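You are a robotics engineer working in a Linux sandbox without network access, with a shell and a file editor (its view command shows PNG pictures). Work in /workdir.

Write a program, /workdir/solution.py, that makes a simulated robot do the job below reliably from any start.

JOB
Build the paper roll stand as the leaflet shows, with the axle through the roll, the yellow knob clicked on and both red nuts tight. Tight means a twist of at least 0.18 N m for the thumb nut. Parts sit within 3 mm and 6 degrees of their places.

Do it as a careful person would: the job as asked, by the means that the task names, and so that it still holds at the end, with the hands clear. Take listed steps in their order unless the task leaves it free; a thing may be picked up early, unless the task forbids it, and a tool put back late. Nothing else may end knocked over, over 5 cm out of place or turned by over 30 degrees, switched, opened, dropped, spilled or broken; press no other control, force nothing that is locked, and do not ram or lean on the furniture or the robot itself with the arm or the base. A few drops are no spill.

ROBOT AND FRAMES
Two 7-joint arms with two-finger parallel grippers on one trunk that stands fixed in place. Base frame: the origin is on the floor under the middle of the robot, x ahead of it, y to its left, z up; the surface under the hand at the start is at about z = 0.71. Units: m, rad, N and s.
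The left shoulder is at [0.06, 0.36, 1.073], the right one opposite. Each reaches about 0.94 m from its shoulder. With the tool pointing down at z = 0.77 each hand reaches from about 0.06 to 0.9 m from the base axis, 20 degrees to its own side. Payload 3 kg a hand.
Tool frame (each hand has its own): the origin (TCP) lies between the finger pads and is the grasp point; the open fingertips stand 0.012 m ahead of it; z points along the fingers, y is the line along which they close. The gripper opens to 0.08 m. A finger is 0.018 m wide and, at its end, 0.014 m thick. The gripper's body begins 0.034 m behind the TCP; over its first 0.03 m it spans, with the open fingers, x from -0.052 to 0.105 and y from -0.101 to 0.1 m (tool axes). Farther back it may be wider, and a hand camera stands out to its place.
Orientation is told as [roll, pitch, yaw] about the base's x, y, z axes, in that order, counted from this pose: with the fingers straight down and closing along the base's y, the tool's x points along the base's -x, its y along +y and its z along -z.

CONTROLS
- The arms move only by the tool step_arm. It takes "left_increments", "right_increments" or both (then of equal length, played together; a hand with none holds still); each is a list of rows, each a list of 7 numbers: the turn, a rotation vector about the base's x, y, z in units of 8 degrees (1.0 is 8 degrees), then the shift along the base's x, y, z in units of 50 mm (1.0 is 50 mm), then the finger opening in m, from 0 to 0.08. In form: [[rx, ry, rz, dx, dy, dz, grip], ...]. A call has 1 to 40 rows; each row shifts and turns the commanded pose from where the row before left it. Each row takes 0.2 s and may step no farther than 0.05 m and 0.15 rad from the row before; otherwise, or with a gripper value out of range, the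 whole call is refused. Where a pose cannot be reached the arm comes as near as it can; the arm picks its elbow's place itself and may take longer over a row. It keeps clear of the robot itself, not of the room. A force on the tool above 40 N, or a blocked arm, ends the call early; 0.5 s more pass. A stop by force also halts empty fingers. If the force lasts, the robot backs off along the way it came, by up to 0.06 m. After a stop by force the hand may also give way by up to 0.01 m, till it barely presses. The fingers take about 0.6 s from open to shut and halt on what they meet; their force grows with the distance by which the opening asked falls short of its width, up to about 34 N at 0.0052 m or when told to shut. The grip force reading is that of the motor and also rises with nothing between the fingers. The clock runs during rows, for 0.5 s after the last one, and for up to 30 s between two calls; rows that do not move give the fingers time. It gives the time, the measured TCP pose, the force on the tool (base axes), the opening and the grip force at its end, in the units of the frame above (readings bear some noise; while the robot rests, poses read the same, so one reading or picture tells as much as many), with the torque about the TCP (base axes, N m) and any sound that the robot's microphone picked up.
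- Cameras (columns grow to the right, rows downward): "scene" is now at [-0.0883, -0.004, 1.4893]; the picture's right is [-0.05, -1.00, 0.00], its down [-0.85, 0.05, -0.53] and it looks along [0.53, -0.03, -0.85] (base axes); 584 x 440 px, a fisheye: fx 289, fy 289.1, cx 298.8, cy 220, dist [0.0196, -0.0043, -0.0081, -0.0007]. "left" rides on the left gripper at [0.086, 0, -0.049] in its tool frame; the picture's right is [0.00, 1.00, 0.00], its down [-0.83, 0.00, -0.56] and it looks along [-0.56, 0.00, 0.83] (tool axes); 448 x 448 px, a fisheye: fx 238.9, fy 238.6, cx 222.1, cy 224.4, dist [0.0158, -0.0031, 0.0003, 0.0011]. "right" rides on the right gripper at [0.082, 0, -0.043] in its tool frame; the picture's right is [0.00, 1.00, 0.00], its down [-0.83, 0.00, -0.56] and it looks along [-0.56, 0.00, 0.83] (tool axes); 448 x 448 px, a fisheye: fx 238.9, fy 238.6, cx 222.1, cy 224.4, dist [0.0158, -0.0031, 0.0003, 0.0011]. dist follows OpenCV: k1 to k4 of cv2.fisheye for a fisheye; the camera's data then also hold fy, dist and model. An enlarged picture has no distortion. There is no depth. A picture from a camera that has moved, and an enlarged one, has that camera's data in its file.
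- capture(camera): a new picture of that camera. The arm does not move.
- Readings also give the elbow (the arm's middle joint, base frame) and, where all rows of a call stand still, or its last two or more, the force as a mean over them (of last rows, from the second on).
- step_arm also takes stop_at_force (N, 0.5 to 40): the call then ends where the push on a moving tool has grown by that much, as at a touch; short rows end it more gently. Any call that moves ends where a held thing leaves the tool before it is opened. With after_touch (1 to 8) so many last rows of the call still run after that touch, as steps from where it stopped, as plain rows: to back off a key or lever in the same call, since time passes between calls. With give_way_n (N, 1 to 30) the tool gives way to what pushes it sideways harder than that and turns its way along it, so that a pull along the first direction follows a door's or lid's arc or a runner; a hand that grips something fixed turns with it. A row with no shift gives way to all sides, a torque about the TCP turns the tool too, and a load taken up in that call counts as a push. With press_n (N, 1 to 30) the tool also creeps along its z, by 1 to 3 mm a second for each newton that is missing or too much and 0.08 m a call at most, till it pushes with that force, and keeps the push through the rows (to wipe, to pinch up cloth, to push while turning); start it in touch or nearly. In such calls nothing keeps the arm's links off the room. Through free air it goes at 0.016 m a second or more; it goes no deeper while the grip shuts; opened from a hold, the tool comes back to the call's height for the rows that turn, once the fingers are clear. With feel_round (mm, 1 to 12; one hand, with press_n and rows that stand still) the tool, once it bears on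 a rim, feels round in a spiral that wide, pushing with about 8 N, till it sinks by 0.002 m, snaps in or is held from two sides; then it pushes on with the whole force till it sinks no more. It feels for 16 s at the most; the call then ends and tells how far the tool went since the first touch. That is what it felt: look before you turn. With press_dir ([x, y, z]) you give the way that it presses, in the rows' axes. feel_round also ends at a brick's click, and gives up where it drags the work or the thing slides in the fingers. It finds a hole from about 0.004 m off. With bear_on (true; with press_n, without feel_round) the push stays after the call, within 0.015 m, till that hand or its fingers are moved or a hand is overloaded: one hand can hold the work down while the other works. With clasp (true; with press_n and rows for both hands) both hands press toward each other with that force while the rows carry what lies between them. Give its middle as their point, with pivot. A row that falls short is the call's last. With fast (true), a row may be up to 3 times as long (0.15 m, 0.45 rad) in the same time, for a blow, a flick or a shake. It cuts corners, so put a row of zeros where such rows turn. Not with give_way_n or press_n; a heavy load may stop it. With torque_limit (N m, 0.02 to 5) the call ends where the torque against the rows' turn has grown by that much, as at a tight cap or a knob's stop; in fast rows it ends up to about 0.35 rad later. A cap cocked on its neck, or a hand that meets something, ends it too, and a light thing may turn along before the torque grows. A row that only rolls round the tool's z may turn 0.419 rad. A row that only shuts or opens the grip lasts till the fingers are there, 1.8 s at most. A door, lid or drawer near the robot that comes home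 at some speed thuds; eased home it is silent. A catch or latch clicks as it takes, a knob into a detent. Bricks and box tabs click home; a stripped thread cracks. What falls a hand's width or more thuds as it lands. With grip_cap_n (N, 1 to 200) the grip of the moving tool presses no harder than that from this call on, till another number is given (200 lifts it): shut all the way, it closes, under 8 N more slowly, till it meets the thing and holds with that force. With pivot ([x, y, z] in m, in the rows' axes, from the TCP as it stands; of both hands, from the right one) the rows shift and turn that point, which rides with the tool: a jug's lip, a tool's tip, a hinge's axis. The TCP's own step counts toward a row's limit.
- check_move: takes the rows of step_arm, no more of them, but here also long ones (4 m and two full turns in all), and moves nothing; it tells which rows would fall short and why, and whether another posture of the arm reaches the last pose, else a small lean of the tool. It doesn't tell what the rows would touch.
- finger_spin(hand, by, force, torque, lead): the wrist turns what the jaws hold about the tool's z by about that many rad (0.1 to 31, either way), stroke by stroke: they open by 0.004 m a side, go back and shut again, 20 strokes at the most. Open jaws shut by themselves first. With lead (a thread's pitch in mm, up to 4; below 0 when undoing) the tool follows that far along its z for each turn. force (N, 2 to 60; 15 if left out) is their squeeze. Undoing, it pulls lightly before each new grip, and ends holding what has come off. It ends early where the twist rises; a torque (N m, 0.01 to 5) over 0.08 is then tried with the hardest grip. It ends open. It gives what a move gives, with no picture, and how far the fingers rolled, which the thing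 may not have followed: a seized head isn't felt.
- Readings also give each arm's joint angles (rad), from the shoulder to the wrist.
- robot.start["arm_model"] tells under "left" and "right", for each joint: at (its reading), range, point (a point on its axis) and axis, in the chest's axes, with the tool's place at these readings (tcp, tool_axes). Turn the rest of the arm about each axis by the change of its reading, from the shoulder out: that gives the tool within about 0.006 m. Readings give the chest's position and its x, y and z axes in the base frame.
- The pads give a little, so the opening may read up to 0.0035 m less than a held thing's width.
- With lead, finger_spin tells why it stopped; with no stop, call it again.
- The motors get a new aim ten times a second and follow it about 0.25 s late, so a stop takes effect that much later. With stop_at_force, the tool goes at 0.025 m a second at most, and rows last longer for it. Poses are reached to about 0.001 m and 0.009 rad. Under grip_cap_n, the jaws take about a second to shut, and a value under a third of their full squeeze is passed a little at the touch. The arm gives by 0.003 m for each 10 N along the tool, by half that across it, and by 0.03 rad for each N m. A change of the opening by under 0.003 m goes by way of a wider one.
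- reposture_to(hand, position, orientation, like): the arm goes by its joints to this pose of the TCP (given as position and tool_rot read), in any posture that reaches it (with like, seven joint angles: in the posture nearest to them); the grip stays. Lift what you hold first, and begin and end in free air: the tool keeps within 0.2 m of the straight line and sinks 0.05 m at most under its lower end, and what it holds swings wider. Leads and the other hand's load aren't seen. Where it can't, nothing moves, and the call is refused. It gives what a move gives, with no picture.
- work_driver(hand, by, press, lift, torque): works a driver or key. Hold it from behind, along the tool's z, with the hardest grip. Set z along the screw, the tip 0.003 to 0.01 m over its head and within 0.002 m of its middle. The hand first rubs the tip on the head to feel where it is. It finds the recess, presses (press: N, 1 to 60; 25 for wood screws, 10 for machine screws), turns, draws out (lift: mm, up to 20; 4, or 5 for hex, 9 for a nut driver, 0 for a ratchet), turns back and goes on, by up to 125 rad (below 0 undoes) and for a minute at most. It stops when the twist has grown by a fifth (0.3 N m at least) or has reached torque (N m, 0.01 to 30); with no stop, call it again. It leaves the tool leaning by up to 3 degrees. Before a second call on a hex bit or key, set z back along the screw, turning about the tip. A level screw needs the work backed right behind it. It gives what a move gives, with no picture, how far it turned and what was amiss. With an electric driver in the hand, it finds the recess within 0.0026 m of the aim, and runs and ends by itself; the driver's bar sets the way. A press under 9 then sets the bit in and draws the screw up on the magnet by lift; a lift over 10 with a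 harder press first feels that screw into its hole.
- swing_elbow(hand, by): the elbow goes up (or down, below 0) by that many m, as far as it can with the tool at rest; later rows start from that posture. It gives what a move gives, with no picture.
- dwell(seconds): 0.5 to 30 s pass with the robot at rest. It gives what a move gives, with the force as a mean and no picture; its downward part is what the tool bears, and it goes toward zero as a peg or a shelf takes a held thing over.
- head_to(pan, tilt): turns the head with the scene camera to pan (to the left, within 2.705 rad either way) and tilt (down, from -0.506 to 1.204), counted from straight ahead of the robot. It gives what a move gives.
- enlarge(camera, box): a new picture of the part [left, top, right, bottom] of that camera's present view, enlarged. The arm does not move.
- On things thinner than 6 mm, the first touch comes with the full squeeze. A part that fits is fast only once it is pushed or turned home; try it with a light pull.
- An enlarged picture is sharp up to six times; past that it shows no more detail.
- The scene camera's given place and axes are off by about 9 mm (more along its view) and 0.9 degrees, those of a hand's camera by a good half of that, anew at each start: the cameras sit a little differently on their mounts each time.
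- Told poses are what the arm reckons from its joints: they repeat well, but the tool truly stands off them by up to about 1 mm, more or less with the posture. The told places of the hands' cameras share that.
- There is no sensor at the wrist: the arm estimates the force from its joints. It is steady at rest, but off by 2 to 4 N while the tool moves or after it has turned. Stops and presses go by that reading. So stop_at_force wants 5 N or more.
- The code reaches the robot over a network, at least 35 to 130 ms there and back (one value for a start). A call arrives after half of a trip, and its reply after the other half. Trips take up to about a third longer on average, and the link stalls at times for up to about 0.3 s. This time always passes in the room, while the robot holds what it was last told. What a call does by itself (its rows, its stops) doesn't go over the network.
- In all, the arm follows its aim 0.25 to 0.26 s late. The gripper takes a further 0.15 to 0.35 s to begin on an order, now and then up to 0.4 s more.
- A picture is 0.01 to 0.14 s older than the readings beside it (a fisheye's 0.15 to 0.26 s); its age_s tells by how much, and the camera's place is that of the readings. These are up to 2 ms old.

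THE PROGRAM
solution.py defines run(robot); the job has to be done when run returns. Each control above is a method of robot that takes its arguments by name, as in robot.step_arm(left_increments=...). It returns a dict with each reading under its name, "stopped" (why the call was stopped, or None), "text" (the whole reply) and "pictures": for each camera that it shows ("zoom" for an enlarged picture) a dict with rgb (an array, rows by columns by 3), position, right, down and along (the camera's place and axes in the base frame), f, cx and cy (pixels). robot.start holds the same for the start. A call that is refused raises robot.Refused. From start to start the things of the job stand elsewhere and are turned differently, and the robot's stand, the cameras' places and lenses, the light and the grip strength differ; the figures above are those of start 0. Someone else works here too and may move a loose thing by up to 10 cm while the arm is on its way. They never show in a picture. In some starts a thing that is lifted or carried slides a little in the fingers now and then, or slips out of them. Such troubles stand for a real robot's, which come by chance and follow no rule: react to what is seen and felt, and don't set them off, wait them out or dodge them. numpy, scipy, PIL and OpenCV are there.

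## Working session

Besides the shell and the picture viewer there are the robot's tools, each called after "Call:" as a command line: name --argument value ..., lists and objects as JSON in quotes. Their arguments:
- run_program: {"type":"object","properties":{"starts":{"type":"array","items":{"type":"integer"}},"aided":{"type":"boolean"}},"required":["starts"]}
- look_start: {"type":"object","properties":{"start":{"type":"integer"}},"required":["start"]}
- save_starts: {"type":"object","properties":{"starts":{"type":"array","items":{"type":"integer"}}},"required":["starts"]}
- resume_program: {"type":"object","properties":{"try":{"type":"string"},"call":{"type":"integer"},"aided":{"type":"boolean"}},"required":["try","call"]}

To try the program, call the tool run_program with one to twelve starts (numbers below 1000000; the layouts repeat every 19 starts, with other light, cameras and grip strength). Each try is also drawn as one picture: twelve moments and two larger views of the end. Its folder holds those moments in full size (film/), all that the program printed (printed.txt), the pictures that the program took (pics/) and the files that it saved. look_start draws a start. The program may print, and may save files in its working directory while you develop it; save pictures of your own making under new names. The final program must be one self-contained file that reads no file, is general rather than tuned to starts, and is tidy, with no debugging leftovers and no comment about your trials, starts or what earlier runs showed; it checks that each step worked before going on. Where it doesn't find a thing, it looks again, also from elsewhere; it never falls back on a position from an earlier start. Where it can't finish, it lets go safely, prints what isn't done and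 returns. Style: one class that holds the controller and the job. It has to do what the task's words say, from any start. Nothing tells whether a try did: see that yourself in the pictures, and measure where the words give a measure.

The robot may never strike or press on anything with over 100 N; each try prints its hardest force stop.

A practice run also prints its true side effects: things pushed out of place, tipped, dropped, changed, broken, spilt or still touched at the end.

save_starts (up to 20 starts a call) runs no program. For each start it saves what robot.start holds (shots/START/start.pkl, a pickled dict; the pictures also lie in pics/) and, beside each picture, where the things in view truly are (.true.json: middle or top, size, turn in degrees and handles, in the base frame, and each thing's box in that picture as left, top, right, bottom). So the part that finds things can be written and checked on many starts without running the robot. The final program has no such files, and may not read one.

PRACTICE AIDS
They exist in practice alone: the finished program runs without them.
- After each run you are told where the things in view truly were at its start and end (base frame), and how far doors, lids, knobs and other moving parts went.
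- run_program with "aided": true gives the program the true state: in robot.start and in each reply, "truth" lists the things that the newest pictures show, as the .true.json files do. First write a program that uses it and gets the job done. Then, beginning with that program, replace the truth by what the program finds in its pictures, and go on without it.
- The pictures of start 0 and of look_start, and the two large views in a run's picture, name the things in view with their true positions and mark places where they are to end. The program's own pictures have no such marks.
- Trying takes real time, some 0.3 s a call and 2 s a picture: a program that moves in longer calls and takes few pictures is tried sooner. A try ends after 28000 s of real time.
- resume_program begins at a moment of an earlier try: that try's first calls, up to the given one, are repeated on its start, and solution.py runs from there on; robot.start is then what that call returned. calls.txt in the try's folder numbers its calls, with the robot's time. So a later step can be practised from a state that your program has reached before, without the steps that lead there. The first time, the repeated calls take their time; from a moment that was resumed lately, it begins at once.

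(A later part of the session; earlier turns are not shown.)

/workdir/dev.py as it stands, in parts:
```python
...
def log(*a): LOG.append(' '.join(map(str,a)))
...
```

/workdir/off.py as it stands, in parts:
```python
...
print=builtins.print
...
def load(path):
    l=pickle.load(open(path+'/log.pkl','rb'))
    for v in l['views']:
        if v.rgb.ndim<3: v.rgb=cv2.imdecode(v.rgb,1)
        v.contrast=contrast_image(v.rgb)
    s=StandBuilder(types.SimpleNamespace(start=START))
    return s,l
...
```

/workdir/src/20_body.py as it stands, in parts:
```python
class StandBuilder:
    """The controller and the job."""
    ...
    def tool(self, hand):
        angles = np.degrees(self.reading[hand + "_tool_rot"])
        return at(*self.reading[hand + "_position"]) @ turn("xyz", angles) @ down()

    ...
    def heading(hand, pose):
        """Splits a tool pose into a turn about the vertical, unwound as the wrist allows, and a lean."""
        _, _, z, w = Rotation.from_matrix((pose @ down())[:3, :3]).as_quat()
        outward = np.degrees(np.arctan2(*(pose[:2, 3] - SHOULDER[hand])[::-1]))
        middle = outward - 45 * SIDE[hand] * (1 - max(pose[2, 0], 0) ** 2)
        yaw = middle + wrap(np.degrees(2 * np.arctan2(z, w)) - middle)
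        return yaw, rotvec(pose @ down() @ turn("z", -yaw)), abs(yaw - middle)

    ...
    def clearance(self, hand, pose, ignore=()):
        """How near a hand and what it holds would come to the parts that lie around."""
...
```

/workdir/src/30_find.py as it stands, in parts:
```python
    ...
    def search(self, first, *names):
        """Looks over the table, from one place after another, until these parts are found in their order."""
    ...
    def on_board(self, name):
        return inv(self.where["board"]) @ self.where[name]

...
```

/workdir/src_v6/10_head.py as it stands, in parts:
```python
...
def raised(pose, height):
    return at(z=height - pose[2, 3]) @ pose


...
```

Call:
run_program --starts '[59,63,68,71,60,72,57,61,58,65,66,69]'

```text
start 59: the program ran to its end; ended at 996 s after 542 calls; force stops 0; side effects: none; picture: runs/056_start59/film.png
truly, at the start (base frame, m): roll stand board middle [0.625, 0.055, 0.731], turned -85.0 degrees; forked side piece middle [0.615, -0.236, 0.72], turned -74.0 degrees; forked side piece middle [0.618, -0.326, 0.72], turned -74.0 degrees; wooden axle middle [0.542, 0.416, 0.729], turned -175.0 degrees; drawing paper roll middle [0.61, 0.422, 0.742], turned -175.0 degrees; pen ledge middle [0.701, 0.43, 0.729], turned -85.0 degrees; paper clamp bar middle [0.493, 0.413, 0.726], turned -85.0 degrees; thumb nut middle [0.453, 0.084, 0.718], turned -102.0 degrees; thumb nut middle [0.426, -0.36, 0.718], turned -32.0 degrees; axle knob middle [0.437, -0.301, 0.72], turned -57.0 degrees; pine green marker cap middle [0.887, -0.24, 0.826], turned -74.0 degrees; lilac marker cap middle [0.885, -0.281, 0.82], turned 26.0 degrees; salmon marker cap middle [0.899, -0.23, 0.829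], turned -101.0 degrees; mint green marker cap middle [0.899, -0.273, 0.823], turned 41.0 degrees; small black parts tray middle [0.578, -0.281, 0.715], turned -90.0 degrees; yellow marker cap middle [0.912, -0.222, 0.825], turned -96.0 degrees
truly, at the end (base frame, m): roll stand board middle [0.621, 0.057, 0.731], turned -86.0 degrees; forked side piece middle [0.649, 0.174, 0.769], turned 94.0 degrees; forked side piece middle [0.665, -0.055, 0.769], turned 94.0 degrees; wooden axle middle [0.656, 0.061, 0.775], turned -176.0 degrees; drawing paper roll middle [0.657, 0.059, 0.771], turned 90.0 degrees; pen ledge middle [0.656, 0.06, 0.82], turned -86.0 degrees; paper clamp bar middle [0.569, 0.054, 0.735], turned -86.0 degrees; thumb nut middle [0.56, 0.178, 0.748], turned -136.0 degrees; thumb nut middle [0.577, -0.071, 0.748], turned -6.0 degrees; axle knob middle [0.666, -0.077, 0.775], turned 4.0 degrees
Trouble: the nut1 is not where it was.
The stand is built.

start 63: the program ran to its end; ended at 952 s after 492 calls; force stops 0; side effects: none; picture: runs/056_start63/film.png
truly, at the start (base frame, m): roll stand board middle [0.512, 0.027, 0.731], turned -87.0 degrees; forked side piece middle [0.521, -0.205, 0.72], turned 0.0 degrees; forked side piece middle [0.524, -0.295, 0.72], turned 0.0 degrees; wooden axle middle [0.432, 0.437, 0.729], turned 176.0 degrees; drawing paper roll middle [0.5, 0.433, 0.742], turned 176.0 degrees; pen ledge middle [0.609, 0.39, 0.729], turned -97.0 degrees; paper clamp bar middle [0.382, 0.441, 0.726], turned -94.0 degrees; thumb nut middle [0.387, 0.042, 0.718], turned -47.0 degrees; thumb nut middle [0.336, -0.203, 0.718], turned -124.0 degrees; axle knob middle [0.351, -0.062, 0.72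], turned -29.0 degrees; large black parts tray middle [0.506, 0.433, 0.719], turned -94.0 degrees; small black parts tray middle [0.484, -0.25, 0.715], turned -90.0 degrees; pine green marker cap middle [0.787, -0.24, 0.826], turned -74.0 degrees; salmon marker cap middle [0.799, -0.23, 0.829], turned -101.0 degrees; lilac marker cap middle [0.785, -0.281, 0.82], turned 26.0 degrees; roll stand leaflet middle [0.8, 0.448, 0.843], turned -88.0 degrees
truly, at the end (base frame, m): roll stand board middle [0.506, 0.03, 0.731], turned -88.0 degrees; forked side piece middle [0.546, -0.084, 0.769], turned 92.0 degrees; forked side piece middle [0.539, 0.146, 0.769], turned 92.0 degrees; wooden axle middle [0.542, 0.035, 0.775], turned -178.0 degrees; drawing paper roll middle [0.543, 0.032, 0.771], turned -48.0 degrees; pen ledge middle [0.542, 0.031, 0.82], turned -88.0 degrees; paper clamp bar middle [0.454, 0.028, 0.735], turned -88.0 degrees; thumb nut middle [0.451, 0.153, 0.748], turned -71.0 degrees; thumb nut middle [0.458, -0.096, 0.748], turned -113.0 degrees; axle knob middle [0.547, -0.103, 0.775], turned -178.0 degrees; large black parts tray middle [0.506, 0.433, 0.719], turned -94.0 degrees
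The stand is built.

start 68: the program ran to its end; ended at 1232 s after 713 calls; force stops 1, the hardest at 40 N; side effects: none; picture: runs/056_start68/film.png
truly, at the start (base frame, m): roll stand board middle [0.707, 0.017, 0.731], turned 167.0 degrees; forked side piece middle [0.72, -0.291, 0.72], turned 26.0 degrees; forked side piece middle [0.732, -0.38, 0.72], turned 26.0 degrees; wooden axle middle [0.6, 0.322, 0.729], turned -177.0 degrees; drawing paper roll middle [0.668, 0.326, 0.742], turned -177.0 degrees; pen ledge middle [0.819, 0.387, 0.729], turned 88.0 degrees; paper clamp bar middle [0.551, 0.319, 0.726], turned -87.0 degrees; thumb nut middle [0.677, -0.162, 0.718], turned 154.0 degrees; thumb nut middle [0.557, -0.184, 0.718], turned -154.0 degrees; axle knob middle [0.602, -0.405, 0.724], turned -84.0 degrees; large black parts tray middle [0.674, 0.327, 0.719], turned -87.0 degrees; small black parts tray middle [0.688, -0.339, 0.715], turned -85.0 degrees; pine green marker cap middle [0.987, -0.34, 0.826], turned -74.0 degrees; roll stand leaflet middle [0.998, 0.365, 0.843], turned -91.0 degrees; emerald green marker cap middle [0.933, -0.197, 0.716], turned -77.0 degrees; salmon marker cap middle [0.999, -0.33, 0.829], turned -101.0 degrees
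truly, at the end (base frame, m): roll stand board middle [0.593, -0.041, 0.731], turned -106.0 degrees; forked side piece middle [0.659, 0.06, 0.769], turned 74.0 degrees; forked side piece middle [0.595, -0.161, 0.769], turned -106.0 degrees; wooden axle middle [0.627, -0.048, 0.775], turned 164.0 degrees; drawing paper roll middle [0.627, -0.05, 0.771], turned -107.0 degrees; pen ledge middle [0.661, -0.06, 0.759], turned 74.0 degrees; paper clamp bar middle [0.543, -0.026, 0.735], turned -106.0 degrees; thumb nut middle [0.677, -0.162, 0.718], turned 154.0 degrees; thumb nut middle [0.508, -0.146, 0.748], turned -164.0 degrees; axle knob middle [0.589, -0.181, 0.775], turned -16.0 degrees
Trouble: the right hand did not arrive (stopped in row 5 (right hand): the force on the tool passed its limit at 40 N (the readings are from after the stop); the commanded pose is now the measured one).
Trouble: the right hand met something on its way to the nut2.
Trouble: the right hand met something on its way to the nut2.
Trouble: the right hand met something on its way to the nut2.
Trouble: the right hand met something on its way to the nut2.
Trouble: the right hand met something on its way to the nut2.
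Trouble: the right hand met something on its way to the nut2.
Not done: the left nut.

start 71: the program ran to its end; ended at 969 s after 500 calls; force stops 0; side effects: none; picture: runs/056_start71/film.png
truly, at the start (base frame, m): roll stand board middle [0.489, 0.114, 0.731], turned -88.0 degrees; forked side piece middle [0.502, -0.155, 0.72], turned 0.0 degrees; forked side piece middle [0.506, -0.245, 0.72], turned 0.0 degrees; wooden axle middle [0.397, 0.454, 0.729], turned -179.0 degrees; drawing paper roll middle [0.466, 0.455, 0.742], turned -179.0 degrees; pen ledge middle [0.557, 0.457, 0.729], turned -89.0 degrees; paper clamp bar middle [0.348, 0.454, 0.726], turned -89.0 degrees; thumb nut middle [0.318, 0.203, 0.718], turned -113.0 degrees; thumb nut middle [0.516, -0.349, 0.718], turned -110.0 degrees; axle knob middle [0.363, -0.041, 0.72], turned 74.0 degrees; large black parts tray middle [0.472, 0.455, 0.719], turned -89.0 degrees; pine green marker cap middle [0.787, -0.19, 0.826], turned -74.0 degrees; salmon marker cap middle [0.799, -0.18, 0.829], turned -101.0 degrees; lilac marker cap middle [0.785, -0.231, 0.82], turned 26.0 degrees; mint green marker cap middle [0.799, -0.223, 0.823], turned 41.0 degrees; roll stand leaflet middle [0.809, 0.504, 0.843], turned -96.0 degrees
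truly, at the end (base frame, m): roll stand board middle [0.491, 0.12, 0.731], turned -90.0 degrees; forked side piece middle [0.527, 0.005, 0.769], turned 90.0 degrees; forked side piece middle [0.526, 0.235, 0.769], turned 90.0 degrees; wooden axle middle [0.527, 0.123, 0.775], turned -180.0 degrees; drawing paper roll middle [0.527, 0.12, 0.771], turned -51.0 degrees; pen ledge middle [0.526, 0.12, 0.82], turned -90.0 degrees; paper clamp bar middle [0.439, 0.12, 0.735], turned -90.0 degrees; thumb nut middle [0.438, 0.245, 0.748], turned 169.0 degrees; thumb nut middle [0.439, -0.005, 0.748], turned -103.0 degrees; axle knob middle [0.528, -0.015, 0.775], turned -180.0 degrees; large black parts tray middle [0.472, 0.455, 0.719], turned -89.0 degrees
The stand is built.

start 60: the program ran to its end; ended at 1008 s after 529 calls; force stops 0; side effects: none; picture: runs/056_start60/film.png
truly, at the start (base frame, m): roll stand board middle [0.41, 0.107, 0.731], turned 75.0 degrees; forked side piece middle [0.465, -0.163, 0.72], turned -110.0 degrees; forked side piece middle [0.482, -0.251, 0.72], turned -110.0 degrees; wooden axle middle [0.36, 0.489, 0.729], turned 178.0 degrees; drawing paper roll middle [0.428, 0.487, 0.742], turned 178.0 degrees; pen ledge middle [0.579, 0.229, 0.725], turned 85.0 degrees; paper clamp bar middle [0.31, 0.491, 0.726], turned -92.0 degrees; thumb nut middle [0.361, -0.295, 0.722], turned -97.0 degrees; thumb nut middle [0.276, -0.119, 0.718], turned 146.0 degrees; axle knob middle [0.254, -0.191, 0.72], turned 25.0 degrees; emerald green marker cap middle [0.683, -0.047, 0.716], turned -77.0 degrees; rose pink marker cap middle [0.697, -0.039, 0.716], turned -79.0 degrees; peach marker cap middle [0.714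, -0.058, 0.716], turned -77.0 degrees; pine green marker cap middle [0.737, -0.191, 0.826], turned -74.0 degrees; salmon marker cap middle [0.749, -0.18, 0.829], turned -101.0 degrees; emerald green marker middle [0.695, -0.101, 0.716], turned -79.0 degrees
truly, at the end (base frame, m): roll stand board middle [0.418, 0.097, 0.731], turned -100.0 degrees; forked side piece middle [0.474, 0.203, 0.769], turned 80.0 degrees; forked side piece middle [0.433, -0.023, 0.769], turned -100.0 degrees; wooden axle middle [0.454, 0.094, 0.775], turned 170.0 degrees; drawing paper roll middle [0.453, 0.091, 0.771], turned -71.0 degrees; pen ledge middle [0.453, 0.09, 0.82], turned 80.0 degrees; paper clamp bar middle [0.366, 0.106, 0.735], turned -100.0 degrees; thumb nut middle [0.345, -0.017, 0.748], turned -106.0 degrees; thumb nut middle [0.389, 0.229, 0.748], turned 80.0 degrees; axle knob middle [0.429, -0.042, 0.775], turned 170.0 degrees; large black parts tray middle [0.434, 0.487, 0.719], turned -92.0 degrees
The stand is built.

start 72: the program ran to its end; ended at 1060 s after 564 calls; force stops 0; side effects: none; picture: runs/056_start72/film.png
truly, at the start (base frame, m): roll stand board middle [0.623, 0.04, 0.731], turned 144.0 degrees; forked side piece middle [0.587, -0.199, 0.72], turned 0.0 degrees; forked side piece middle [0.591, -0.289, 0.72], turned 0.0 degrees; wooden axle middle [0.52, 0.421, 0.729], turned 175.0 degrees; drawing paper roll middle [0.588, 0.416, 0.742], turned 175.0 degrees; pen ledge middle [0.679, 0.408, 0.729], turned -95.0 degrees; paper clamp bar middle [0.471, 0.426, 0.726], turned -95.0 degrees; thumb nut middle [0.416, 0.047, 0.718], turned 153.0 degrees; thumb nut middle [0.559, -0.398, 0.718], turned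 30.0 degrees; axle knob middle [0.489, -0.404, 0.72], turned 130.0 degrees; small black parts tray middle [0.55, -0.244, 0.715], turned -90.0 degrees; large black parts tray middle [0.594, 0.415, 0.719], turned -95.0 degrees; pine green marker cap middle [0.887, -0.24, 0.826], turned -74.0 degrees; lilac marker cap middle [0.885, -0.281, 0.82], turned 26.0 degrees; salmon marker cap middle [0.899, -0.23, 0.829], turned -101.0 degrees; mint green marker cap middle [0.899, -0.273, 0.823], turned 41.0 degrees
truly, at the end (base frame, m): roll stand board middle [0.616, 0.061, 0.731], turned -98.0 degrees; forked side piece middle [0.667, 0.17, 0.769], turned 82.0 degrees; forked side piece middle [0.637, -0.058, 0.769], turned -98.0 degrees; wooden axle middle [0.652, 0.057, 0.775], turned 173.0 degrees; drawing paper roll middle [0.652, 0.057, 0.771], turned -93.0 degrees; pen ledge middle [0.651, 0.056, 0.82], turned -98.0 degrees; paper clamp bar middle [0.564, 0.068, 0.735], turned -98.0 degrees; thumb nut middle [0.581, 0.191, 0.748], turned 127.0 degrees; thumb nut middle [0.548, -0.056, 0.748], turned -14.0 degrees; axle knob middle [0.634, -0.08, 0.775], turned 173.0 degrees; large black parts tray middle [0.594, 0.415, 0.719], turned -95.0 degrees
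Trouble: a part slipped out of the fingers.
The stand is built.

start 57: the program ran to its end; ended at 1067 s after 574 calls; force stops 0; side effects: none; picture: runs/056_start57/film.png
truly, at the start (base frame, m): roll stand board middle [0.476, -0.011, 0.731], turned -7.0 degrees; forked side piece middle [0.452, -0.285, 0.72], turned -62.0 degrees; forked side piece middle [0.441, -0.374, 0.72], turned -62.0 degrees; wooden axle middle [0.359, 0.354, 0.729], turned 179.0 degrees; drawing paper roll middle [0.427, 0.353, 0.742], turned 179.0 degrees; pen ledge middle [0.556, 0.392, 0.729], turned 95.0 degrees; paper clamp bar middle [0.309, 0.355, 0.726], turned -91.0 degrees; thumb nut middle [0.34, -0.158, 0.718], turned 0.0 degrees; thumb nut middle [0.489, -0.213, 0.718], turned -143.0 degrees; axle knob middle [0.421, -0.204, 0.72], turned 9.0 degrees; salmon marker cap middle [0.749, -0.28, 0.829], turned -101.0 degrees; pine green marker cap middle [0.737, -0.29, 0.826], turned -74.0 degrees; yellow marker cap middle [0.762, -0.272, 0.825], turned -96.0 degrees; turquoise marker cap middle [0.777, -0.273, 0.825], turned -79.0 degrees; mint green marker cap middle [0.749, -0.323, 0.823], turned 41.0 degrees; lilac marker cap middle [0.735, -0.331, 0.82], turned 26.0 degrees
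truly, at the end (base frame, m): roll stand board middle [0.462, -0.006, 0.731], turned -86.0 degrees; forked side piece middle [0.506, -0.118, 0.769], turned 94.0 degrees; forked side piece middle [0.49, 0.111, 0.769], turned 94.0 degrees; wooden axle middle [0.498, 0.001, 0.775], turned -176.0 degrees; drawing paper roll middle [0.498, -0.003, 0.771], turned -39.0 degrees; pen ledge middle [0.498, -0.004, 0.82], turned 94.0 degrees; paper clamp bar middle [0.411, -0.01, 0.735], turned -86.0 degrees; thumb nut middle [0.419, -0.135, 0.748], turned 4.0 degrees; thumb nut middle [0.402, 0.115, 0.748], turned 136.0 degrees; axle knob middle [0.508, -0.137, 0.775], turned -176.0 degrees; large black parts tray middle [0.435, 0.353, 0.719], turned -91.0 degrees; small black parts tray middle [0.409, -0.323, 0.715], turned -99.0 degrees
Trouble: the fork1 is not where it was.
The stand is built.

start 61: the program ran to its end; ended at 1058 s after 633 calls; force stops 0; side effects: none; picture: runs/056_start61/film.png
truly, at the start (base frame, m): roll stand board middle [0.473, -0.011, 0.731], turned 127.0 degrees; forked side piece middle [0.452, -0.255, 0.72], turned 0.0 degrees; forked side piece middle [0.456, -0.345, 0.72], turned 0.0 degrees; wooden axle middle [0.394, 0.39, 0.729], turned -178.0 degrees; drawing paper roll middle [0.462, 0.392, 0.742], turned -178.0 degrees; pen ledge middle [0.553, 0.395, 0.729], turned -88.0 degrees; paper clamp bar middle [0.344, 0.389, 0.726], turned -88.0 degrees; thumb nut middle [0.267, -0.275, 0.718], turned -166.0 degrees; thumb nut middle [0.428, -0.445, 0.718], turned 152.0 degrees; axle knob middle [0.277, -0.146, 0.72], turned -11.0 degrees; small black parts tray middle [0.415, -0.3, 0.715], turned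 -90.0 degrees; pine green marker cap middle [0.737, -0.29, 0.826], turned -74.0 degrees; lilac marker cap middle [0.735, -0.331, 0.82], turned 26.0 degrees; salmon marker cap middle [0.749, -0.28, 0.829], turned -101.0 degrees; mint green marker cap middle [0.749, -0.323, 0.823], turned 41.0 degrees; yellow marker cap middle [0.762, -0.272, 0.825], turned -96.0 degrees
truly, at the end (base frame, m): roll stand board middle [0.458, 0.022, 0.731], turned -96.0 degrees; forked side piece middle [0.505, 0.133, 0.769], turned 84.0 degrees; forked side piece middle [0.481, -0.095, 0.769], turned -96.0 degrees; wooden axle middle [0.493, 0.02, 0.775], turned 174.0 degrees; drawing paper roll middle [0.493, 0.019, 0.771], turned -6.0 degrees; pen ledge middle [0.493, 0.019, 0.82], turned -96.0 degrees; paper clamp bar middle [0.406, 0.028, 0.735], turned -96.0 degrees; thumb nut middle [0.393, -0.096, 0.748], turned 128.0 degrees; thumb nut middle [0.419, 0.152, 0.748], turned 123.0 degrees; axle knob middle [0.478, -0.117, 0.775], turned 174.0 degrees; large black parts tray middle [0.469, 0.392, 0.719], turned -88.0 degrees; small black parts tray middle [0.415, -0.3, 0.715], turned -90.0 degrees
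The stand is built.

start 58: the program ran to its end; ended at 1106 s after 585 calls; force stops 0; side effects: none; picture: runs/056_start58/film.png
truly, at the start (base frame, m): roll stand board middle [0.577, 0.087, 0.731], turned -88.0 degrees; forked side piece middle [0.579, -0.152, 0.72], turned -2.0 degrees; forked side piece middle [0.581, -0.242, 0.72], turned -2.0 degrees; wooden axle middle [0.457, 0.496, 0.729], turned 172.0 degrees; drawing paper roll middle [0.524, 0.487, 0.742], turned 172.0 degrees; pen ledge middle [0.671, 0.538, 0.729], turned -103.0 degrees; paper clamp bar middle [0.408, 0.504, 0.726], turned -98.0 degrees; thumb nut middle [0.425, 0.128, 0.718], turned 15.0 degrees; thumb nut middle [0.56, -0.351, 0.718], turned 26.0 degrees; axle knob middle [0.375, -0.217, 0.72], turned -32.0 degrees; small black parts tray middle [0.542, -0.196, 0.715], turned -92.0 degrees; pine green marker cap middle [0.837, -0.19, 0.826], turned -74.0 degrees; salmon marker cap middle [0.849, -0.18, 0.829], turned -101.0 degrees; lilac marker cap middle [0.835, -0.231, 0.82], turned 26.0 degrees; large black parts tray middle [0.53, 0.487, 0.719], turned -98.0 degrees; yellow marker cap middle [0.862, -0.172, 0.825], turned -96.0 degrees
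truly, at the end (base frame, m): roll stand board middle [0.575, 0.096, 0.731], turned -92.0 degrees; forked side piece middle [0.606, -0.02, 0.769], turned 88.0 degrees; forked side piece middle [0.616, 0.21, 0.769], turned 88.0 degrees; wooden axle middle [0.611, 0.096, 0.775], turned 178.0 degrees; drawing paper roll middle [0.611, 0.094, 0.771], turned 178.0 degrees; pen ledge middle [0.61, 0.095, 0.82], turned -92.0 degrees; paper clamp bar middle [0.523, 0.098, 0.735], turned -93.0 degrees; thumb nut middle [0.529, 0.223, 0.748], turned -3.0 degrees; thumb nut middle [0.518, -0.027, 0.748], turned 30.0 degrees; axle knob middle [0.605, -0.042, 0.775], turned 178.0 degrees; large black parts tray middle [0.531, 0.486, 0.719], turned -98.0 degrees
Trouble: the nut1 does not go over its stud.
The stand is built.

start 65: the program ran to its end; ended at 1008 s after 544 calls; force stops 0; side effects: none; picture: runs/056_start65/film.png
truly, at the start (base frame, m): roll stand board middle [0.503, -0.035, 0.731], turned -127.0 degrees; forked side piece middle [0.514, -0.291, 0.72], turned -1.0 degrees; forked side piece middle [0.517, -0.382, 0.72], turned -1.0 degrees; wooden axle middle [0.444, 0.328, 0.729], turned -176.0 degrees; drawing paper roll middle [0.512, 0.333, 0.742], turned -176.0 degrees; pen ledge middle [0.59, 0.344, 0.729], turned -85.0 degrees; paper clamp bar middle [0.395, 0.325, 0.726], turned -86.0 degrees; thumb nut middle [0.306, -0.358, 0.718], turned 81.0 degrees; thumb nut middle [0.335, -0.265, 0.718], turned 82.0 degrees; axle knob middle [0.308, -0.417, 0.72], turned -124.0 degrees; roll stand leaflet middle [0.827, 0.353, 0.843], turned -89.0 degrees; large black parts tray middle [0.518, 0.333, 0.719], turned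 -86.0 degrees; small black parts tray middle [0.477, -0.336, 0.715], turned -91.0 degrees; pine green marker cap middle [0.787, -0.34, 0.826], turned -74.0 degrees; salmon marker cap middle [0.799, -0.33, 0.829], turned -101.0 degrees; lilac marker cap middle [0.785, -0.381, 0.82], turned 26.0 degrees
truly, at the end (base frame, m): roll stand board middle [0.496, -0.027, 0.731], turned -96.0 degrees; forked side piece middle [0.521, -0.145, 0.769], turned 84.0 degrees; forked side piece middle [0.543, 0.084, 0.769], turned 84.0 degrees; wooden axle middle [0.532, -0.028, 0.775], turned 174.0 degrees; drawing paper roll middle [0.532, -0.03, 0.771], turned -6.0 degrees; pen ledge middle [0.532, -0.03, 0.82], turned -96.0 degrees; paper clamp bar middle [0.445, -0.022, 0.735], turned -96.0 degrees; thumb nut middle [0.432, -0.146, 0.748], turned 83.0 degrees; thumb nut middle [0.457, 0.102, 0.748], turned 52.0 degrees; axle knob middle [0.518, -0.166, 0.775], turned -6.0 degrees; small black parts tray middle [0.477, -0.336, 0.715], turned -91.0 degrees; large black parts tray middle [0.519, 0.333, 0.719], turned -86.0 degrees
The stand is built.

start 66: the program ran to its end; ended at 1026 s after 535 calls; force stops 0; side effects: none; picture: runs/056_start66/film.png
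truly, at the start (base frame, m): roll stand board middle [0.521, 0.015, 0.731], turned -172.0 degrees; forked side piece middle [0.48, -0.332, 0.72], turned -75.0 degrees; forked side piece middle [0.482, -0.422, 0.72], turned -75.0 degrees; wooden axle middle [0.435, 0.353, 0.729], turned 174.0 degrees; drawing paper roll middle [0.503, 0.347, 0.742], turned 174.0 degrees; pen ledge middle [0.638, 0.295, 0.729], turned -101.0 degrees; paper clamp bar middle [0.385, 0.358, 0.726], turned -96.0 degrees; thumb nut middle [0.377, -0.191, 0.718], turned -51.0 degrees; thumb nut middle [0.475, -0.161, 0.718], turned -145.0 degrees; axle knob middle [0.451, -0.221, 0.72], turned 47.0 degrees; pine green marker cap middle [0.787, -0.34, 0.826], turned -74.0 degrees; salmon marker cap middle [0.799, -0.33, 0.829], turned -101.0 degrees; yellow marker cap middle [0.812, -0.322, 0.825], turned -96.0 degrees; large black parts tray middle [0.509, 0.346, 0.719], turned -96.0 degrees; lilac marker cap middle [0.785, -0.381, 0.82], turned 26.0 degrees; turquoise marker cap middle [0.827, -0.323, 0.825], turned -79.0 degrees
truly, at the end (base frame, m): roll stand board middle [0.496, -0.005, 0.731], turned -95.0 degrees; forked side piece middle [0.542, 0.106, 0.769], turned 84.0 degrees; forked side piece middle [0.521, -0.123, 0.769], turned 85.0 degrees; wooden axle middle [0.532, -0.006, 0.775], turned 175.0 degrees; drawing paper roll middle [0.532, -0.007, 0.771], turned 148.0 degrees; pen ledge middle [0.531, -0.009, 0.82], turned -95.0 degrees; paper clamp bar middle [0.444, -0.001, 0.735], turned -96.0 degrees; thumb nut middle [0.432, -0.125, 0.748], turned -102.0 degrees; thumb nut middle [0.456, 0.124, 0.748], turned 174.0 degrees; axle knob middle [0.519, -0.144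, 0.775], turned 175.0 degrees; small black parts tray middle [0.443, -0.376, 0.715], turned -91.0 degrees; large black parts tray middle [0.509, 0.346, 0.719], turned -96.0 degrees
The stand is built.

start 69: the program ran to its end; ended at 989 s after 498 calls; force stops 0; side effects: none; picture: runs/056_start69/film.png
truly, at the start (base frame, m): roll stand board middle [0.574, 0.022, 0.731], turned -98.0 degrees; forked side piece middle [0.656, -0.223, 0.72], turned 27.0 degrees; forked side piece middle [0.658, -0.313, 0.72], turned 27.0 degrees; wooden axle middle [0.581, 0.379, 0.729], turned -174.0 degrees; drawing paper roll middle [0.649, 0.387, 0.742], turned -174.0 degrees; pen ledge middle [0.774, 0.302, 0.729], turned -103.0 degrees; paper clamp bar middle [0.532, 0.374, 0.726], turned -84.0 degrees; thumb nut middle [0.486, -0.412, 0.718], turned -87.0 degrees; thumb nut middle [0.6, -0.452, 0.718], turned -153.0 degrees; axle knob middle [0.57, -0.327, 0.724], turned -149.0 degrees; small black parts tray middle [0.619, -0.267, 0.715], turned -91.0 degrees; large black parts tray middle [0.655, 0.388, 0.719], turned -84.0 degrees; roll stand leaflet middle [0.96, 0.41, 0.843], turned -92.0 degrees
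truly, at the end (base frame, m): roll stand board middle [0.57, 0.029, 0.731], turned -99.0 degrees; forked side piece middle [0.587, -0.09, 0.769], turned 81.0 degrees; forked side piece middle [0.623, 0.137, 0.769], turned 81.0 degrees; wooden axle middle [0.605, 0.027, 0.775], turned 171.0 degrees; drawing paper roll middle [0.605, 0.023, 0.771], turned -73.0 degrees; pen ledge middle [0.605, 0.024, 0.82], turned -99.0 degrees; paper clamp bar middle [0.517, 0.036, 0.735], turned -99.0 degrees; thumb nut middle [0.499, -0.087, 0.748], turned -82.0 degrees; thumb nut middle [0.538, 0.16, 0.748], turned 132.0 degrees; axle knob middle [0.584, -0.109, 0.775], turned -9.0 degrees
The stand is built.
```

```bash
cd /workdir; grep -h "max rss" runs/056_*/log.txt | tr '\n' ';'; echo; sed -n '/== 10 call/,$p' runs/056_start68/log.txt | cut -c1-280 | awk '!/check:/ || c++<3' | head -40; grep -n "^==" runs/056_start68/log.txt | head -30
```

```text
max rss 158 MB, cpu 66 s;max rss 152 MB, cpu 56 s;max rss 154 MB, cpu 57 s;max rss 159 MB, cpu 56 s;max rss 156 MB, cpu 65 s;max rss 158 MB, cpu 49 s;max rss 161 MB, cpu 52 s;max rss 156 MB, cpu 54 s;max rss 162 MB, cpu 85 s;max rss 157 MB, cpu 51 s;max rss 154 MB, cpu 55 s;max rss 162 MB, cpu 64 s;
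== 10 call 524 t=878
== begin mount_nut ('nut2', 'left')
 meas 151-151 #530 nut2 0.83 [-3.8 -3.5  0. ] [-0. -0. -0.]
 #531 t=890 step_arm {} r [ 683.  -163.4  778.1] F[-1.   1.6 -0.1] T[-0.2  -0.12  0.07] o38.3 stops so far: 1, the hardest at 40 N stopped in row 5 (right hand): the force on the tool passed its limit at 40 N (the readings are from after the stop); the commanded pose is now the m
!! ['mount_nut:1654', 'start_nut:1570', 'fetch:1121', 'take:1084', 'move:472']
>>> Trouble: the right hand did not arrive (stopped in row 5 (right hand): the force on the tool passed its limit at 40 N (the readings are from after the stop); the commanded pose is now the measured one).
== T1 call 531 t=890
recover {'left': None, 'right': None} set()
 #532 t=893 dwell {'seconds': 2} stops so far: 1, the hardest at 40 N
recovered {'left': None, 'right': None}
 meas 152-152 #544 nut2 0.83 [0.1 0.3 0. ] [-0.  0.  0.]
 meas 153-153 #547 nut2 0.84 [ 0.1 -0.1  0. ] [-0.  0.  0.]
 #549 t=924 step_arm {'stop_at_force': 9} r [ 682.  -165.7  749.7] F[ 2.4 -0.3  3. ] T[ 0.12  0.17 -0.13] o38.2 stops so far: 1, the hardest at 40 N stopped in row 6 (right hand): the force on the tool changed by as much as was asked; the commanded pose now lies on the row's line
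!! ['mount_nut:1654', 'start_nut:1570', 'fetch:1121', 'take:1089']
>>> Trouble: the right hand met something on its way to the nut2.
== T2 call 549 t=924
recover {'left': None, 'right': None} {'nut2'}
 #550 t=926 dwell {'seconds': 2} stops so far: 1, the hardest at 40 N
 spot nut2 view 115 [ 679.4 -163.2  704.7] [-0.2 -7.7  0. ] 0.87*1.0 0.87*1.0 0.81*1.0 0.81*1.0 0.81*1.0 0.80*1.0 0.76*1.0 0.76*1.0
 examine nut2 views 116 True [ 677.6 -161.8  708.5] [ 0.3 -2.5  0. ] 0.80 0.80 0.71 0.44 0.48 0.48 0.50 0.45 0.41 0.41 0.50 0.45 0.46 0.39 0.42
 fit 154 #570 v[116, 117] nut2 0.80 [-0. -0.  0.] [-0.  0.  0.] [0.77, 0.82]
 #573 t=971 reposture_to {'hand': 'right'} r [ 356.8 -562.9 1060.3] F[ 5.6 -3.9  4.8] T[ 0.56  0.56 -0.31] o79.6[-0.6  -0.4   0.    2.48  0.    1.33 -0.  ] stops so far: 1, the hardest at 40 N
recovered {'left': None, 'right': None}
 meas 155-155 #579 nut2 0.82 [-1.3 -2.6  0.3] [-0.  0. -0.]
 meas 156-156 #581 nut2 0.83 [-0.  -0.2  0.2] [-0.  0.  0.]
 #583 t=987 step_arm {'stop_at_force': 9} r [ 676.7 -164.3  742.7] F[ 0.8 -1.1  0. ] T[0.02 0.18 0.04] o38.2 stops so far: 1, the hardest at 40 N stopped in row 6 (right hand): the force on the tool changed by as much as was asked; the commanded pose now lies on the row's line, a
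!! ['mount_nut:1654', 'start_nut:1570', 'fetch:1121', 'take:1089']
>>> Trouble: the right hand met something on its way to the nut2.
== T3 call 583 t=987
recover {'left': None, 'right': None} {'nut2'}
 #584 t=990 dwell {'seconds': 2} stops so far: 1, the hardest at 40 N
 spot nut2 view 120 [ 679.7 -163.1  704.2] [ 0.1 -6.9 -0. ] 0.87*1.0 0.87*1.0 0.79*1.0 0.79*1.0 0.79*1.0 0.75*1.0 0.73*1.0 0.73*1.0
 examine nut2 views 121 True [ 677.9 -161.9  709.2] [ 0.4 -2.4 -0. ] 0.80 0.80 0.72 0.44 0.49 0.39 0.49 0.45 0.41 0.43 0.51 0.47 0.51 0.37 0.45
 fit 157 #603 v[121, 122] nut2 0.80 [-0. -0.  0.] [0. 0. 0.] [0.77, 0.82]
recovered {'left': None, 'right': None}
 meas 158-158 #611 nut2 0.83 [-1.8 -2.3  0.1] [-0.  0. -0.]
 meas 159-159 #613 nut2 0.84 [ 0.1 -0.3 -0. ] [-0. -0. -0.]
 #615 t=1045 step_arm {'stop_at_force': 9} r [ 676.9 -164.6  742.1] F[ 0.9 -1.4 -1.9] T[ 0.04  0.04 -0.16] o38.5 stops so far: 1, the hardest at 40 N stopped in row 6 (right hand): the force on the tool changed by as much as was asked; the commanded pose now lies on the row's lin
!! ['mount_nut:1654', 'start_nut:1570', 'fetch:1121', 'take:1089']
>>> Trouble: the right hand met something on its way to the nut2.
1:== begin survey ()
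16:== 1 call 50 t=91
17:== begin mount_fork ('fork1',)
34:== 2 call 93 t=157
35:== begin turn_board ()
48:== 3 call 134 t=233
49:== begin mount_fork ('fork2',)
65:== 4 call 178 t=306
66:== begin mount_roll ()
94:== 5 call 251 t=400
95:== begin mount_knob ()
110:== 6 call 301 t=497
111:== begin centre_roll ()
125:== 7 call 345 t=555
126:== begin mount_ledge ()
137:== 8 call 376 t=592
138:== begin mount_bar ()
157:== 9 call 425 t=651
158:== begin mount_nut ('nut1', 'right')
189:== 10 call 524 t=878
190:== begin mount_nut ('nut2', 'left')
195:== T1 call 531 t=890
204:== T2 call 549 t=924
217:== T3 call 583 t=987
229:== T4 call 615 t=1045
242:== T5 call 647 t=1106
254:== T6 call 679 t=1164
267:== begin clear_hands ()
268:== 12 call 713 t=1232
```

View /workdir/runs/056_start68/film.png

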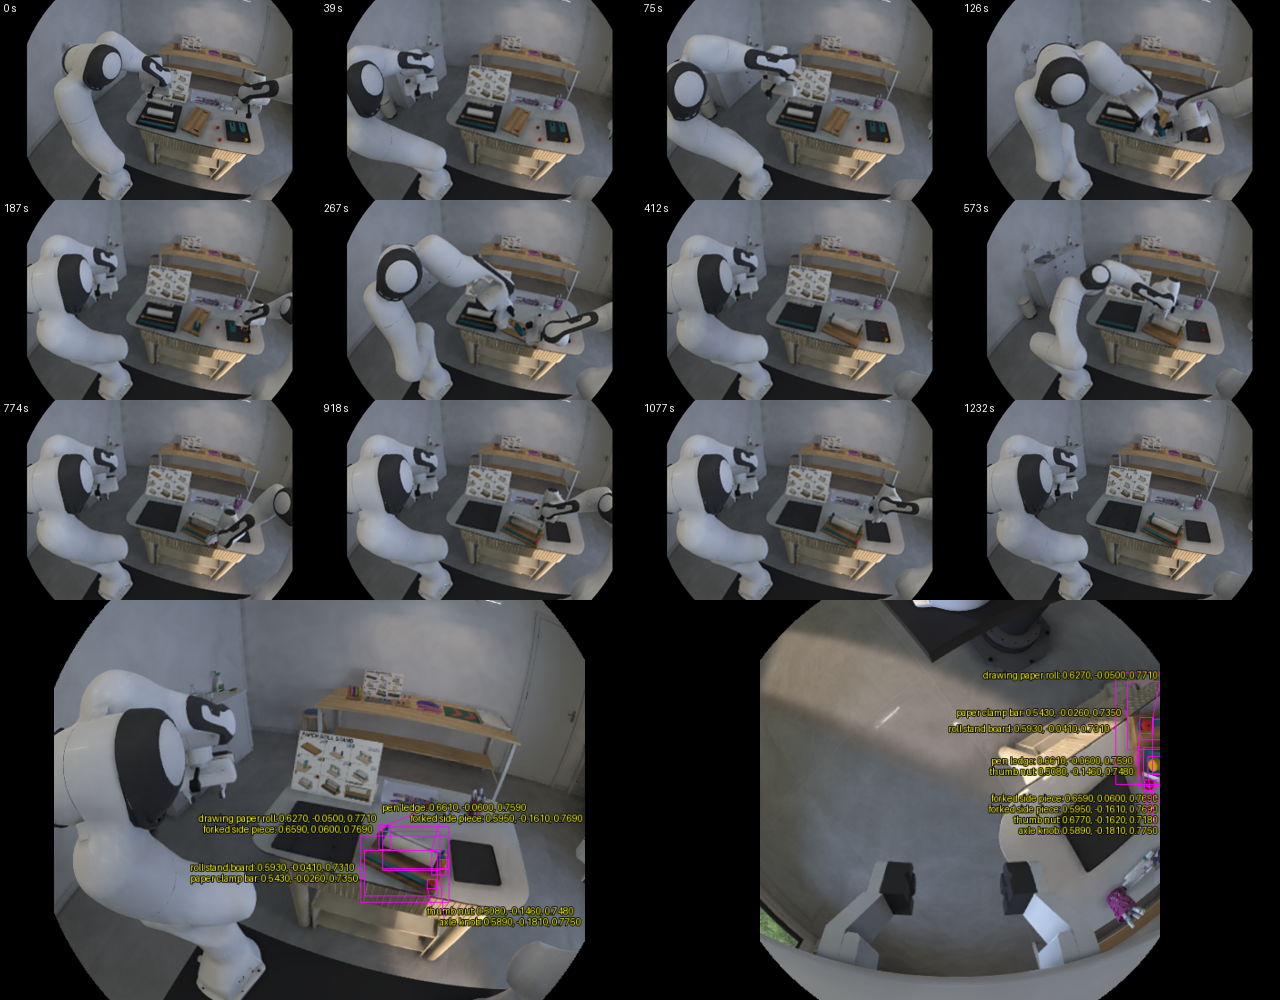

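```bash
cd /workdir && cat off.py; cat > o21.py <<'E'
import pickle,time,numpy as np
src=''.join(open('/workdir/src/'+f).read() for f in('10_head.py','20_body.py','30_find.py','40_job.py')); exec(src)
d=pickle.load(open('runs/056_start68/mark_T1.pkl','rb'))
s=StandBuilder.__new__(StandBuilder); s.__dict__.update(d)
T=s.tool('right'); print(T[:3,3],s.heading('right',T)[0], s.on_board('nut2')[:3,3])
for z in np.arange(.726,.81,.01):
    t=time.time(); c=s.clearance('right',raised(T,z),['nut2']); print(round(z,3),round(c*1000,1),round(time.time()-t,3))
E
python3 o21.py; sed -n '/begin mount_nut (.nut1/,/wrench/p' runs/056_start58/log.txt | grep -v "check:" | cut -c1-250 | head -32
```

```text
"offline helpers: load source + logs"
import glob,pickle,json,sys,types
exec(''.join(open(f).read() for f in sorted(glob.glob('/workdir/src/[0-9]*.py')))+'\n'+open('/workdir/dev.py').read())
from sheet import sheet
print=builtins.print
START=pickle.load(open('/workdir/shots/0/start.pkl','rb'))
def load(path):
    l=pickle.load(open(path+'/log.pkl','rb'))
    for v in l['views']:
        if v.rgb.ndim<3: v.rgb=cv2.imdecode(v.rgb,1)
        v.contrast=contrast_image(v.rgb)
    s=StandBuilder(types.SimpleNamespace(start=START))
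    return s,l
def refit(s,l,n,spreads=None):
    f=l['fits'][n-1]; s.where=dict(f['where']); s.correction=dict(f['corr']); s.mounted=dict(f.get('mounted',{})); s.held=dict(f.get('held',s.held)); s.reading=f.get('reading',s.reading)
    return s.fit([l['views'][i] for i in f['views']],spreads or f['spreads'],*f['a'],**f['k'])
def truth(n):
    T={}
    for c in ('left','right','scene'):
        cur=json.load(open(f'/workdir/shots/{n%19}/pics/000_{c}.true.json'))['things']
        for t in cur: T[(t['name'],tuple(t['centre']))]=t
    return list(T.values())
def tune(name,make,p,cases,steps=(.6,.3,.15)):
    "coordinate descent on shape parameters; cases = [(run,[fit numbers])]"
    L=[(load('runs/'+r),ns) for r,ns in cases]
    def score(p):
        SHAPES[name].solids=make(**p); tot=0
        for (s,l),ns in L:
            for n in ns:
                refit(s,l,n)
                for e in s.evidence:
                    if e.name.startswith(name): tot+=(e.strength*np.exp(-.5*(e.places/np.maximum(1,.00025*e.scale)[:,None])**2)).max(1)@e.length/e.length.sum()
        return tot
    best=score(p); print(name,round(best,3),p)
    for st in steps:
        for k in p:
            for sg in (1,-1):
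                moved=False
                while (sc:=score(q:={**p,k:round(p[k]+sg*st,2)}))>best: best,p,moved=sc,q,True
                if moved: break
        print(name,round(best,3),p)
[ 0.683  -0.1634  0.7781] 165.10786798915305 [ 0.09412126  0.11315346 -0.02040419]
0.726 6.9 0.027
0.736 7.5 0.015
0.746 7.0 0.014
0.756 6.4 0.014
0.766 6.0 0.014
0.776 6.0 0.014
0.786 8.2 0.014
0.796 16.7 0.013
0.806 26.2 0.014
== begin mount_nut ('nut1', 'right')
 meas 123-123 #388 nut1 0.81 [2.6 2.1 0.6] [-0. -0.  0.]
 meas 124-124 #390 nut1 0.82 [ 0.3 -0.2  0.2] [ 0. -0.  0.]
 #392 t=600 step_arm {'stop_at_force': 9} r [ 561.8 -350.1  727.2] F[ 1.2 -1.8 -0.9] T[ 0.2   0.12 -0.17] o38.1 
 meas 125-125 #396 board 0.79 [ 1.6  0.8 -0.2] [ 0.   0.1 -0.2]
 meas 126-128 #398 nut1 0.89/0.89/0.89 [-1.5  0.9  1. ] [ 0.1  1.  -0. ] | board 0.84/0.84 [-0.4 -0.2  0.2] [-0. -0.  0.]
 meas 129-131 #401 nut1 0.89/0.89/0.89 [-0.2 -0.2  0. ] [0. 0. 0.] | board 0.84/0.84 [-0.1  0.3 -0. ] [0. 0. 0.]
 meas 132-134 #403 nut1 0.89/0.89/0.89 [0.  0.  0.1] [ 0.  0. -0.] | board 0.84/0.84 [ 0.  -0.1 -0. ] [-0.  0.  0.]
  lined [-0.59 -0.35 -0.34]
 #404 t=616 step_arm {'stop_at_force': 9} r [532.4 -38.1 769.9] F[-0.1  1.2  1.4] T[-0.1   0.13  0.16] o25.6 
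 #405 t=618 step_arm {'press_n': 5} r [532.6 -37.9 768.9] F[-0.5  0.3  3.5] T[-0.11  0.15  0.14] o25.6 
 #406 t=620 step_arm {'press_n': 4} r [532.5 -39.8 764.4] F[-2.  -1.6 -0.5] T[-0.09  0.05  0.08] o25.6 
 #411 t=630 step_arm {'press_n': 5} r [532.5 -34.3 768.8] F[1.4 0.6 4.3] T[0.04 0.14 0.11] o25.6 
 #412 t=632 step_arm {'press_n': 4} r [535.3 -38.7 768.8] F[-0.9  1.8  3. ] T[-0.17 -0.09  0.13] o25.6 
 #413 t=639 step_arm {'press_n': 6, 'feel_round': 3} r [531.4 -39.9 762.7] F[0.8 0.8 0.9] T[-0.16 -0.05 -0.01] o25.6 the right tool went since the first touch: [-0.0041, -0.0009, -0.0061] stopped in row 6 (right hand): it sank and bears again, or is 
!! ['mount_nut:1654', 'start_nut:1585']
>>> Trouble: the nut1 does not go over its stud.
== T1 call 413 t=639
recover {'left': None, 'right': 'nut1'} set()
 #414 t=642 dwell {'seconds': 2} 
 #415 t=650 step_arm {'stop_at_force': 15} r [530.9 -35.9 778.8] F[-0.2 -1.2 -0.7] T[0.15 0.06 0.02] o25.3 
 #416 t=652 step_arm {'stop_at_force': 15} r [531.  -35.4 781.2] F[-2.4  1.7 -0.7] T[-0.18 -0.33 -0.03] o25.3 
recovered {'left': None, 'right': 'nut1'}
 meas 135-135 #421 board 0.80 [-0.   0.  -0.1] [-0.  -0.  -0.2]
 meas 136-138 #423 nut1 0.89/0.89/0.89 [ 3.2  0.1 -2.8] [-0.1  0.5 -0. ] | board 0.83/0.83 [-0.1 -0.3  0.3] [ 0.  -0.   0.1]
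 meas 139-141 #426 nut1 0.89/0.89/0.89 [ 0.  -0.   0.1] [-0.  -0.1  0. ] | board 0.84/0.84 [-0.1  0.1 -0.1] [0. 0. 0.]
  lined [0.3  0.34 0.3 ]
 #427 t=662 step_arm {'stop_at_force': 9} r [529.6 -38.1 770.2] F[-1.4 -0.3  1.6] T[-0.01 -0.18  0.11] o25.3 
 #428 t=664 step_arm {'press_n': 5} r [530.1 -38.3 764.8] F[-1.9 -1.3  2.3] T[ 0.08 -0.33  0.1 ] o25.3 
 #429 t=666 step_arm {'press_n': 4} r [530.5 -39.8 762.8] F[-5.2 -6.   3.8] T[ 0.24 -0.32  0.  ] o25.3 
 meas 142-142 #432 nut1 0.86 [ 0.1 -1.1 -0.5] [0.1 0.1 0. ] | board 0.88 [ 1.2  1.5 -0.1] [ 0.1  0.  -0.1]
 #434 t=686 step_arm {'grip_cap_n': 10} r [530.9 -39.1 759.6] F[ 0.2 -1.3  0.1] T[ 0.1  -0.02  0.07] o35.8 
```

```bash
cd /workdir && cat > o22.py <<'E'
import re,glob,numpy as np
for f in sorted(glob.glob('runs/0[45][69]_*/log.txt')):
    L=open(f).read().split('\n')
    for i,l in enumerate(L):
        if l.startswith('== begin mount_nut'):
            pick=None; vis=np.zeros(3); pv=np.zeros(3); z=[]; held=False
            for m in L[i+1:]:
                if 'grip_cap_n' in m or m.startswith(('!!','== ')): break
                v=lambda s:np.array([float(x) for x in re.search(r'\[([^\]]*)\]',s).group(1).split()])
                if m.startswith(' meas') and ' nut' in m and not z:
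                    if '| board' in m: vis+=v(m)
                    else: pv+=v(m)
                if "'stop_at_force': 9} r" in m and v(m[m.index('} r'):])[2]<745: pick=v(m[m.index('} r'):])
                if 'press_n' in m: z.append(v(m[m.index('} r'):])[2])
            if pick is not None and z: print(f[5:16],'pick %.1f'%pick[2],'dz pick %.1f'%pv[2],'vis',vis.round(1),'z-pick',(np.array(z)-pick[2]).round(1))
E
python3 o22.py
```

```text
049_start38 pick 726.8 dz pick 0.5 vis [-0.7 -0.3  0.8] z-pick [35.4 35.3]
049_start38 pick 731.2 dz pick 0.2 vis [-0.5 -0.2  1. ] z-pick [35.5 35.2]
049_start42 pick 737.1 dz pick 2.3 vis [-0.4  0.2 -1.7] z-pick [38.9 35.8 39.  39.2 32.9]
049_start42 pick 726.1 dz pick 0.5 vis [-0.5  0.4  0.6] z-pick [38.7 36.3]
049_start43 pick 726.8 dz pick 0.4 vis [-1.8 -0.2  1.6] z-pick [35.  34.9]
049_start43 pick 726.7 dz pick 0.4 vis [-0.6 -1.4  1. ] z-pick [35.6 35.3]
049_start45 pick 736.9 dz pick 1.5 vis [1.2 1.1 0.1] z-pick [35.5 31.8]
049_start45 pick 727.3 dz pick 0.7 vis [-0.3  1.7  0.5] z-pick [36.  35.7]
049_start48 pick 727.2 dz pick 1.1 vis [-1.2  0.3  0.1] z-pick [42. 36.]
049_start48 pick 727.2 dz pick 0.9 vis [-0.8  0.1  0.2] z-pick [35.6 35.6]
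049_start53 pick 727.1 dz pick 0.6 vis [-1.3  1.3  0.8] z-pick [41.5 35.8]
049_start55 pick 726.5 dz pick 0.6 vis [0.1 0.4 0.8] z-pick [39.8 35.9]
049_start55 pick 737.1 dz pick 1.3 vis [0.7 0.8 0.2] z-pick [31.6 31.2]
056_start57 pick 726.8 dz pick 0.4 vis [-0.5  0.9  1.2] z-pick [40.5 35.4]
056_start57 pick 731.0 dz pick 0.3 vis [-0.5 -0.4  0.1] z-pick [35.7 35.1]
056_start58 pick 727.2 dz pick 0.8 vis [-1.7  0.7  1.1] z-pick [41.7 37.2 41.6 41.6 35.5]
056_start58 pick 726.4 dz pick 0.9 vis [-0.8 -0.2  0.4] z-pick [37.  35.7]
056_start59 pick 727.7 dz pick 0.9 vis [-0.6  0.5  0.6] z-pick [35.2 35.1]
056_start60 pick 736.9 dz pick 1.7 vis [-0.5 -0.5  0.1] z-pick [32.  31.8]
056_start60 pick 726.1 dz pick 0.8 vis [-0.8  0.   0.5] z-pick [40.5 35.8]
056_start61 pick 736.1 dz pick 2.8 vis [-0.7  0.5 -0.1] z-pick [38.  34.9 38.  37.8 31.9]
056_start61 pick 726.7 dz pick 0.5 vis [-0.8 -0.3  0.2] z-pick [37.5 35.6]
056_start63 pick 727.0 dz pick 0.5 vis [-0.1  1.   1.4] z-pick [37.7 35.3]
056_start63 pick 727.6 dz pick 0.9 vis [-0.4  1.6  0.2] z-pick [35.8 35.7]
056_start65 pick 727.2 dz pick 0.9 vis [-1.5  0.7  0.8] z-pick [38. 35.]
056_start65 pick 727.9 dz pick 1.0 vis [-0.6 -0.4  0.5] z-pick [35.6 35.4]
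056_start66 pick 727.3 dz pick 0.9 vis [-1.1  0.3  1.3] z-pick [41.3 35.4]
056_start66 pick 736.1 dz pick 1.7 vis [0.4 1.3 0.1] z-pick [31.7 31.6]
056_start68 pick 736.0 dz pick 1.3 vis [-0.1  1.2  0.2] z-pick [31.3 31.2]
056_start69 pick 726.8 dz pick 0.6 vis [-0.8 -0.1  1.3] z-pick [41.8 41.7 35.5 35.6]
056_start69 pick 727.0 dz pick 0.6 vis [-0.6  0.3  0.5] z-pick [38.7 35.7]
056_start71 pick 726.7 dz pick 0.9 vis [-1.1 -0.6  0.9] z-pick [37.4 35.5]
056_start71 pick 726.2 dz pick 0.9 vis [-0.6 -0.1  0.3] z-pick [40.8 35.9]
056_start72 pick 726.3 dz pick 0.8 vis [-1.3  1.6  0.7] z-pick [41.2 36.1]
056_start72 pick 727.0 dz pick 0.8 vis [-0.3  1.5  0.4] z-pick [35.6 35.7]
```

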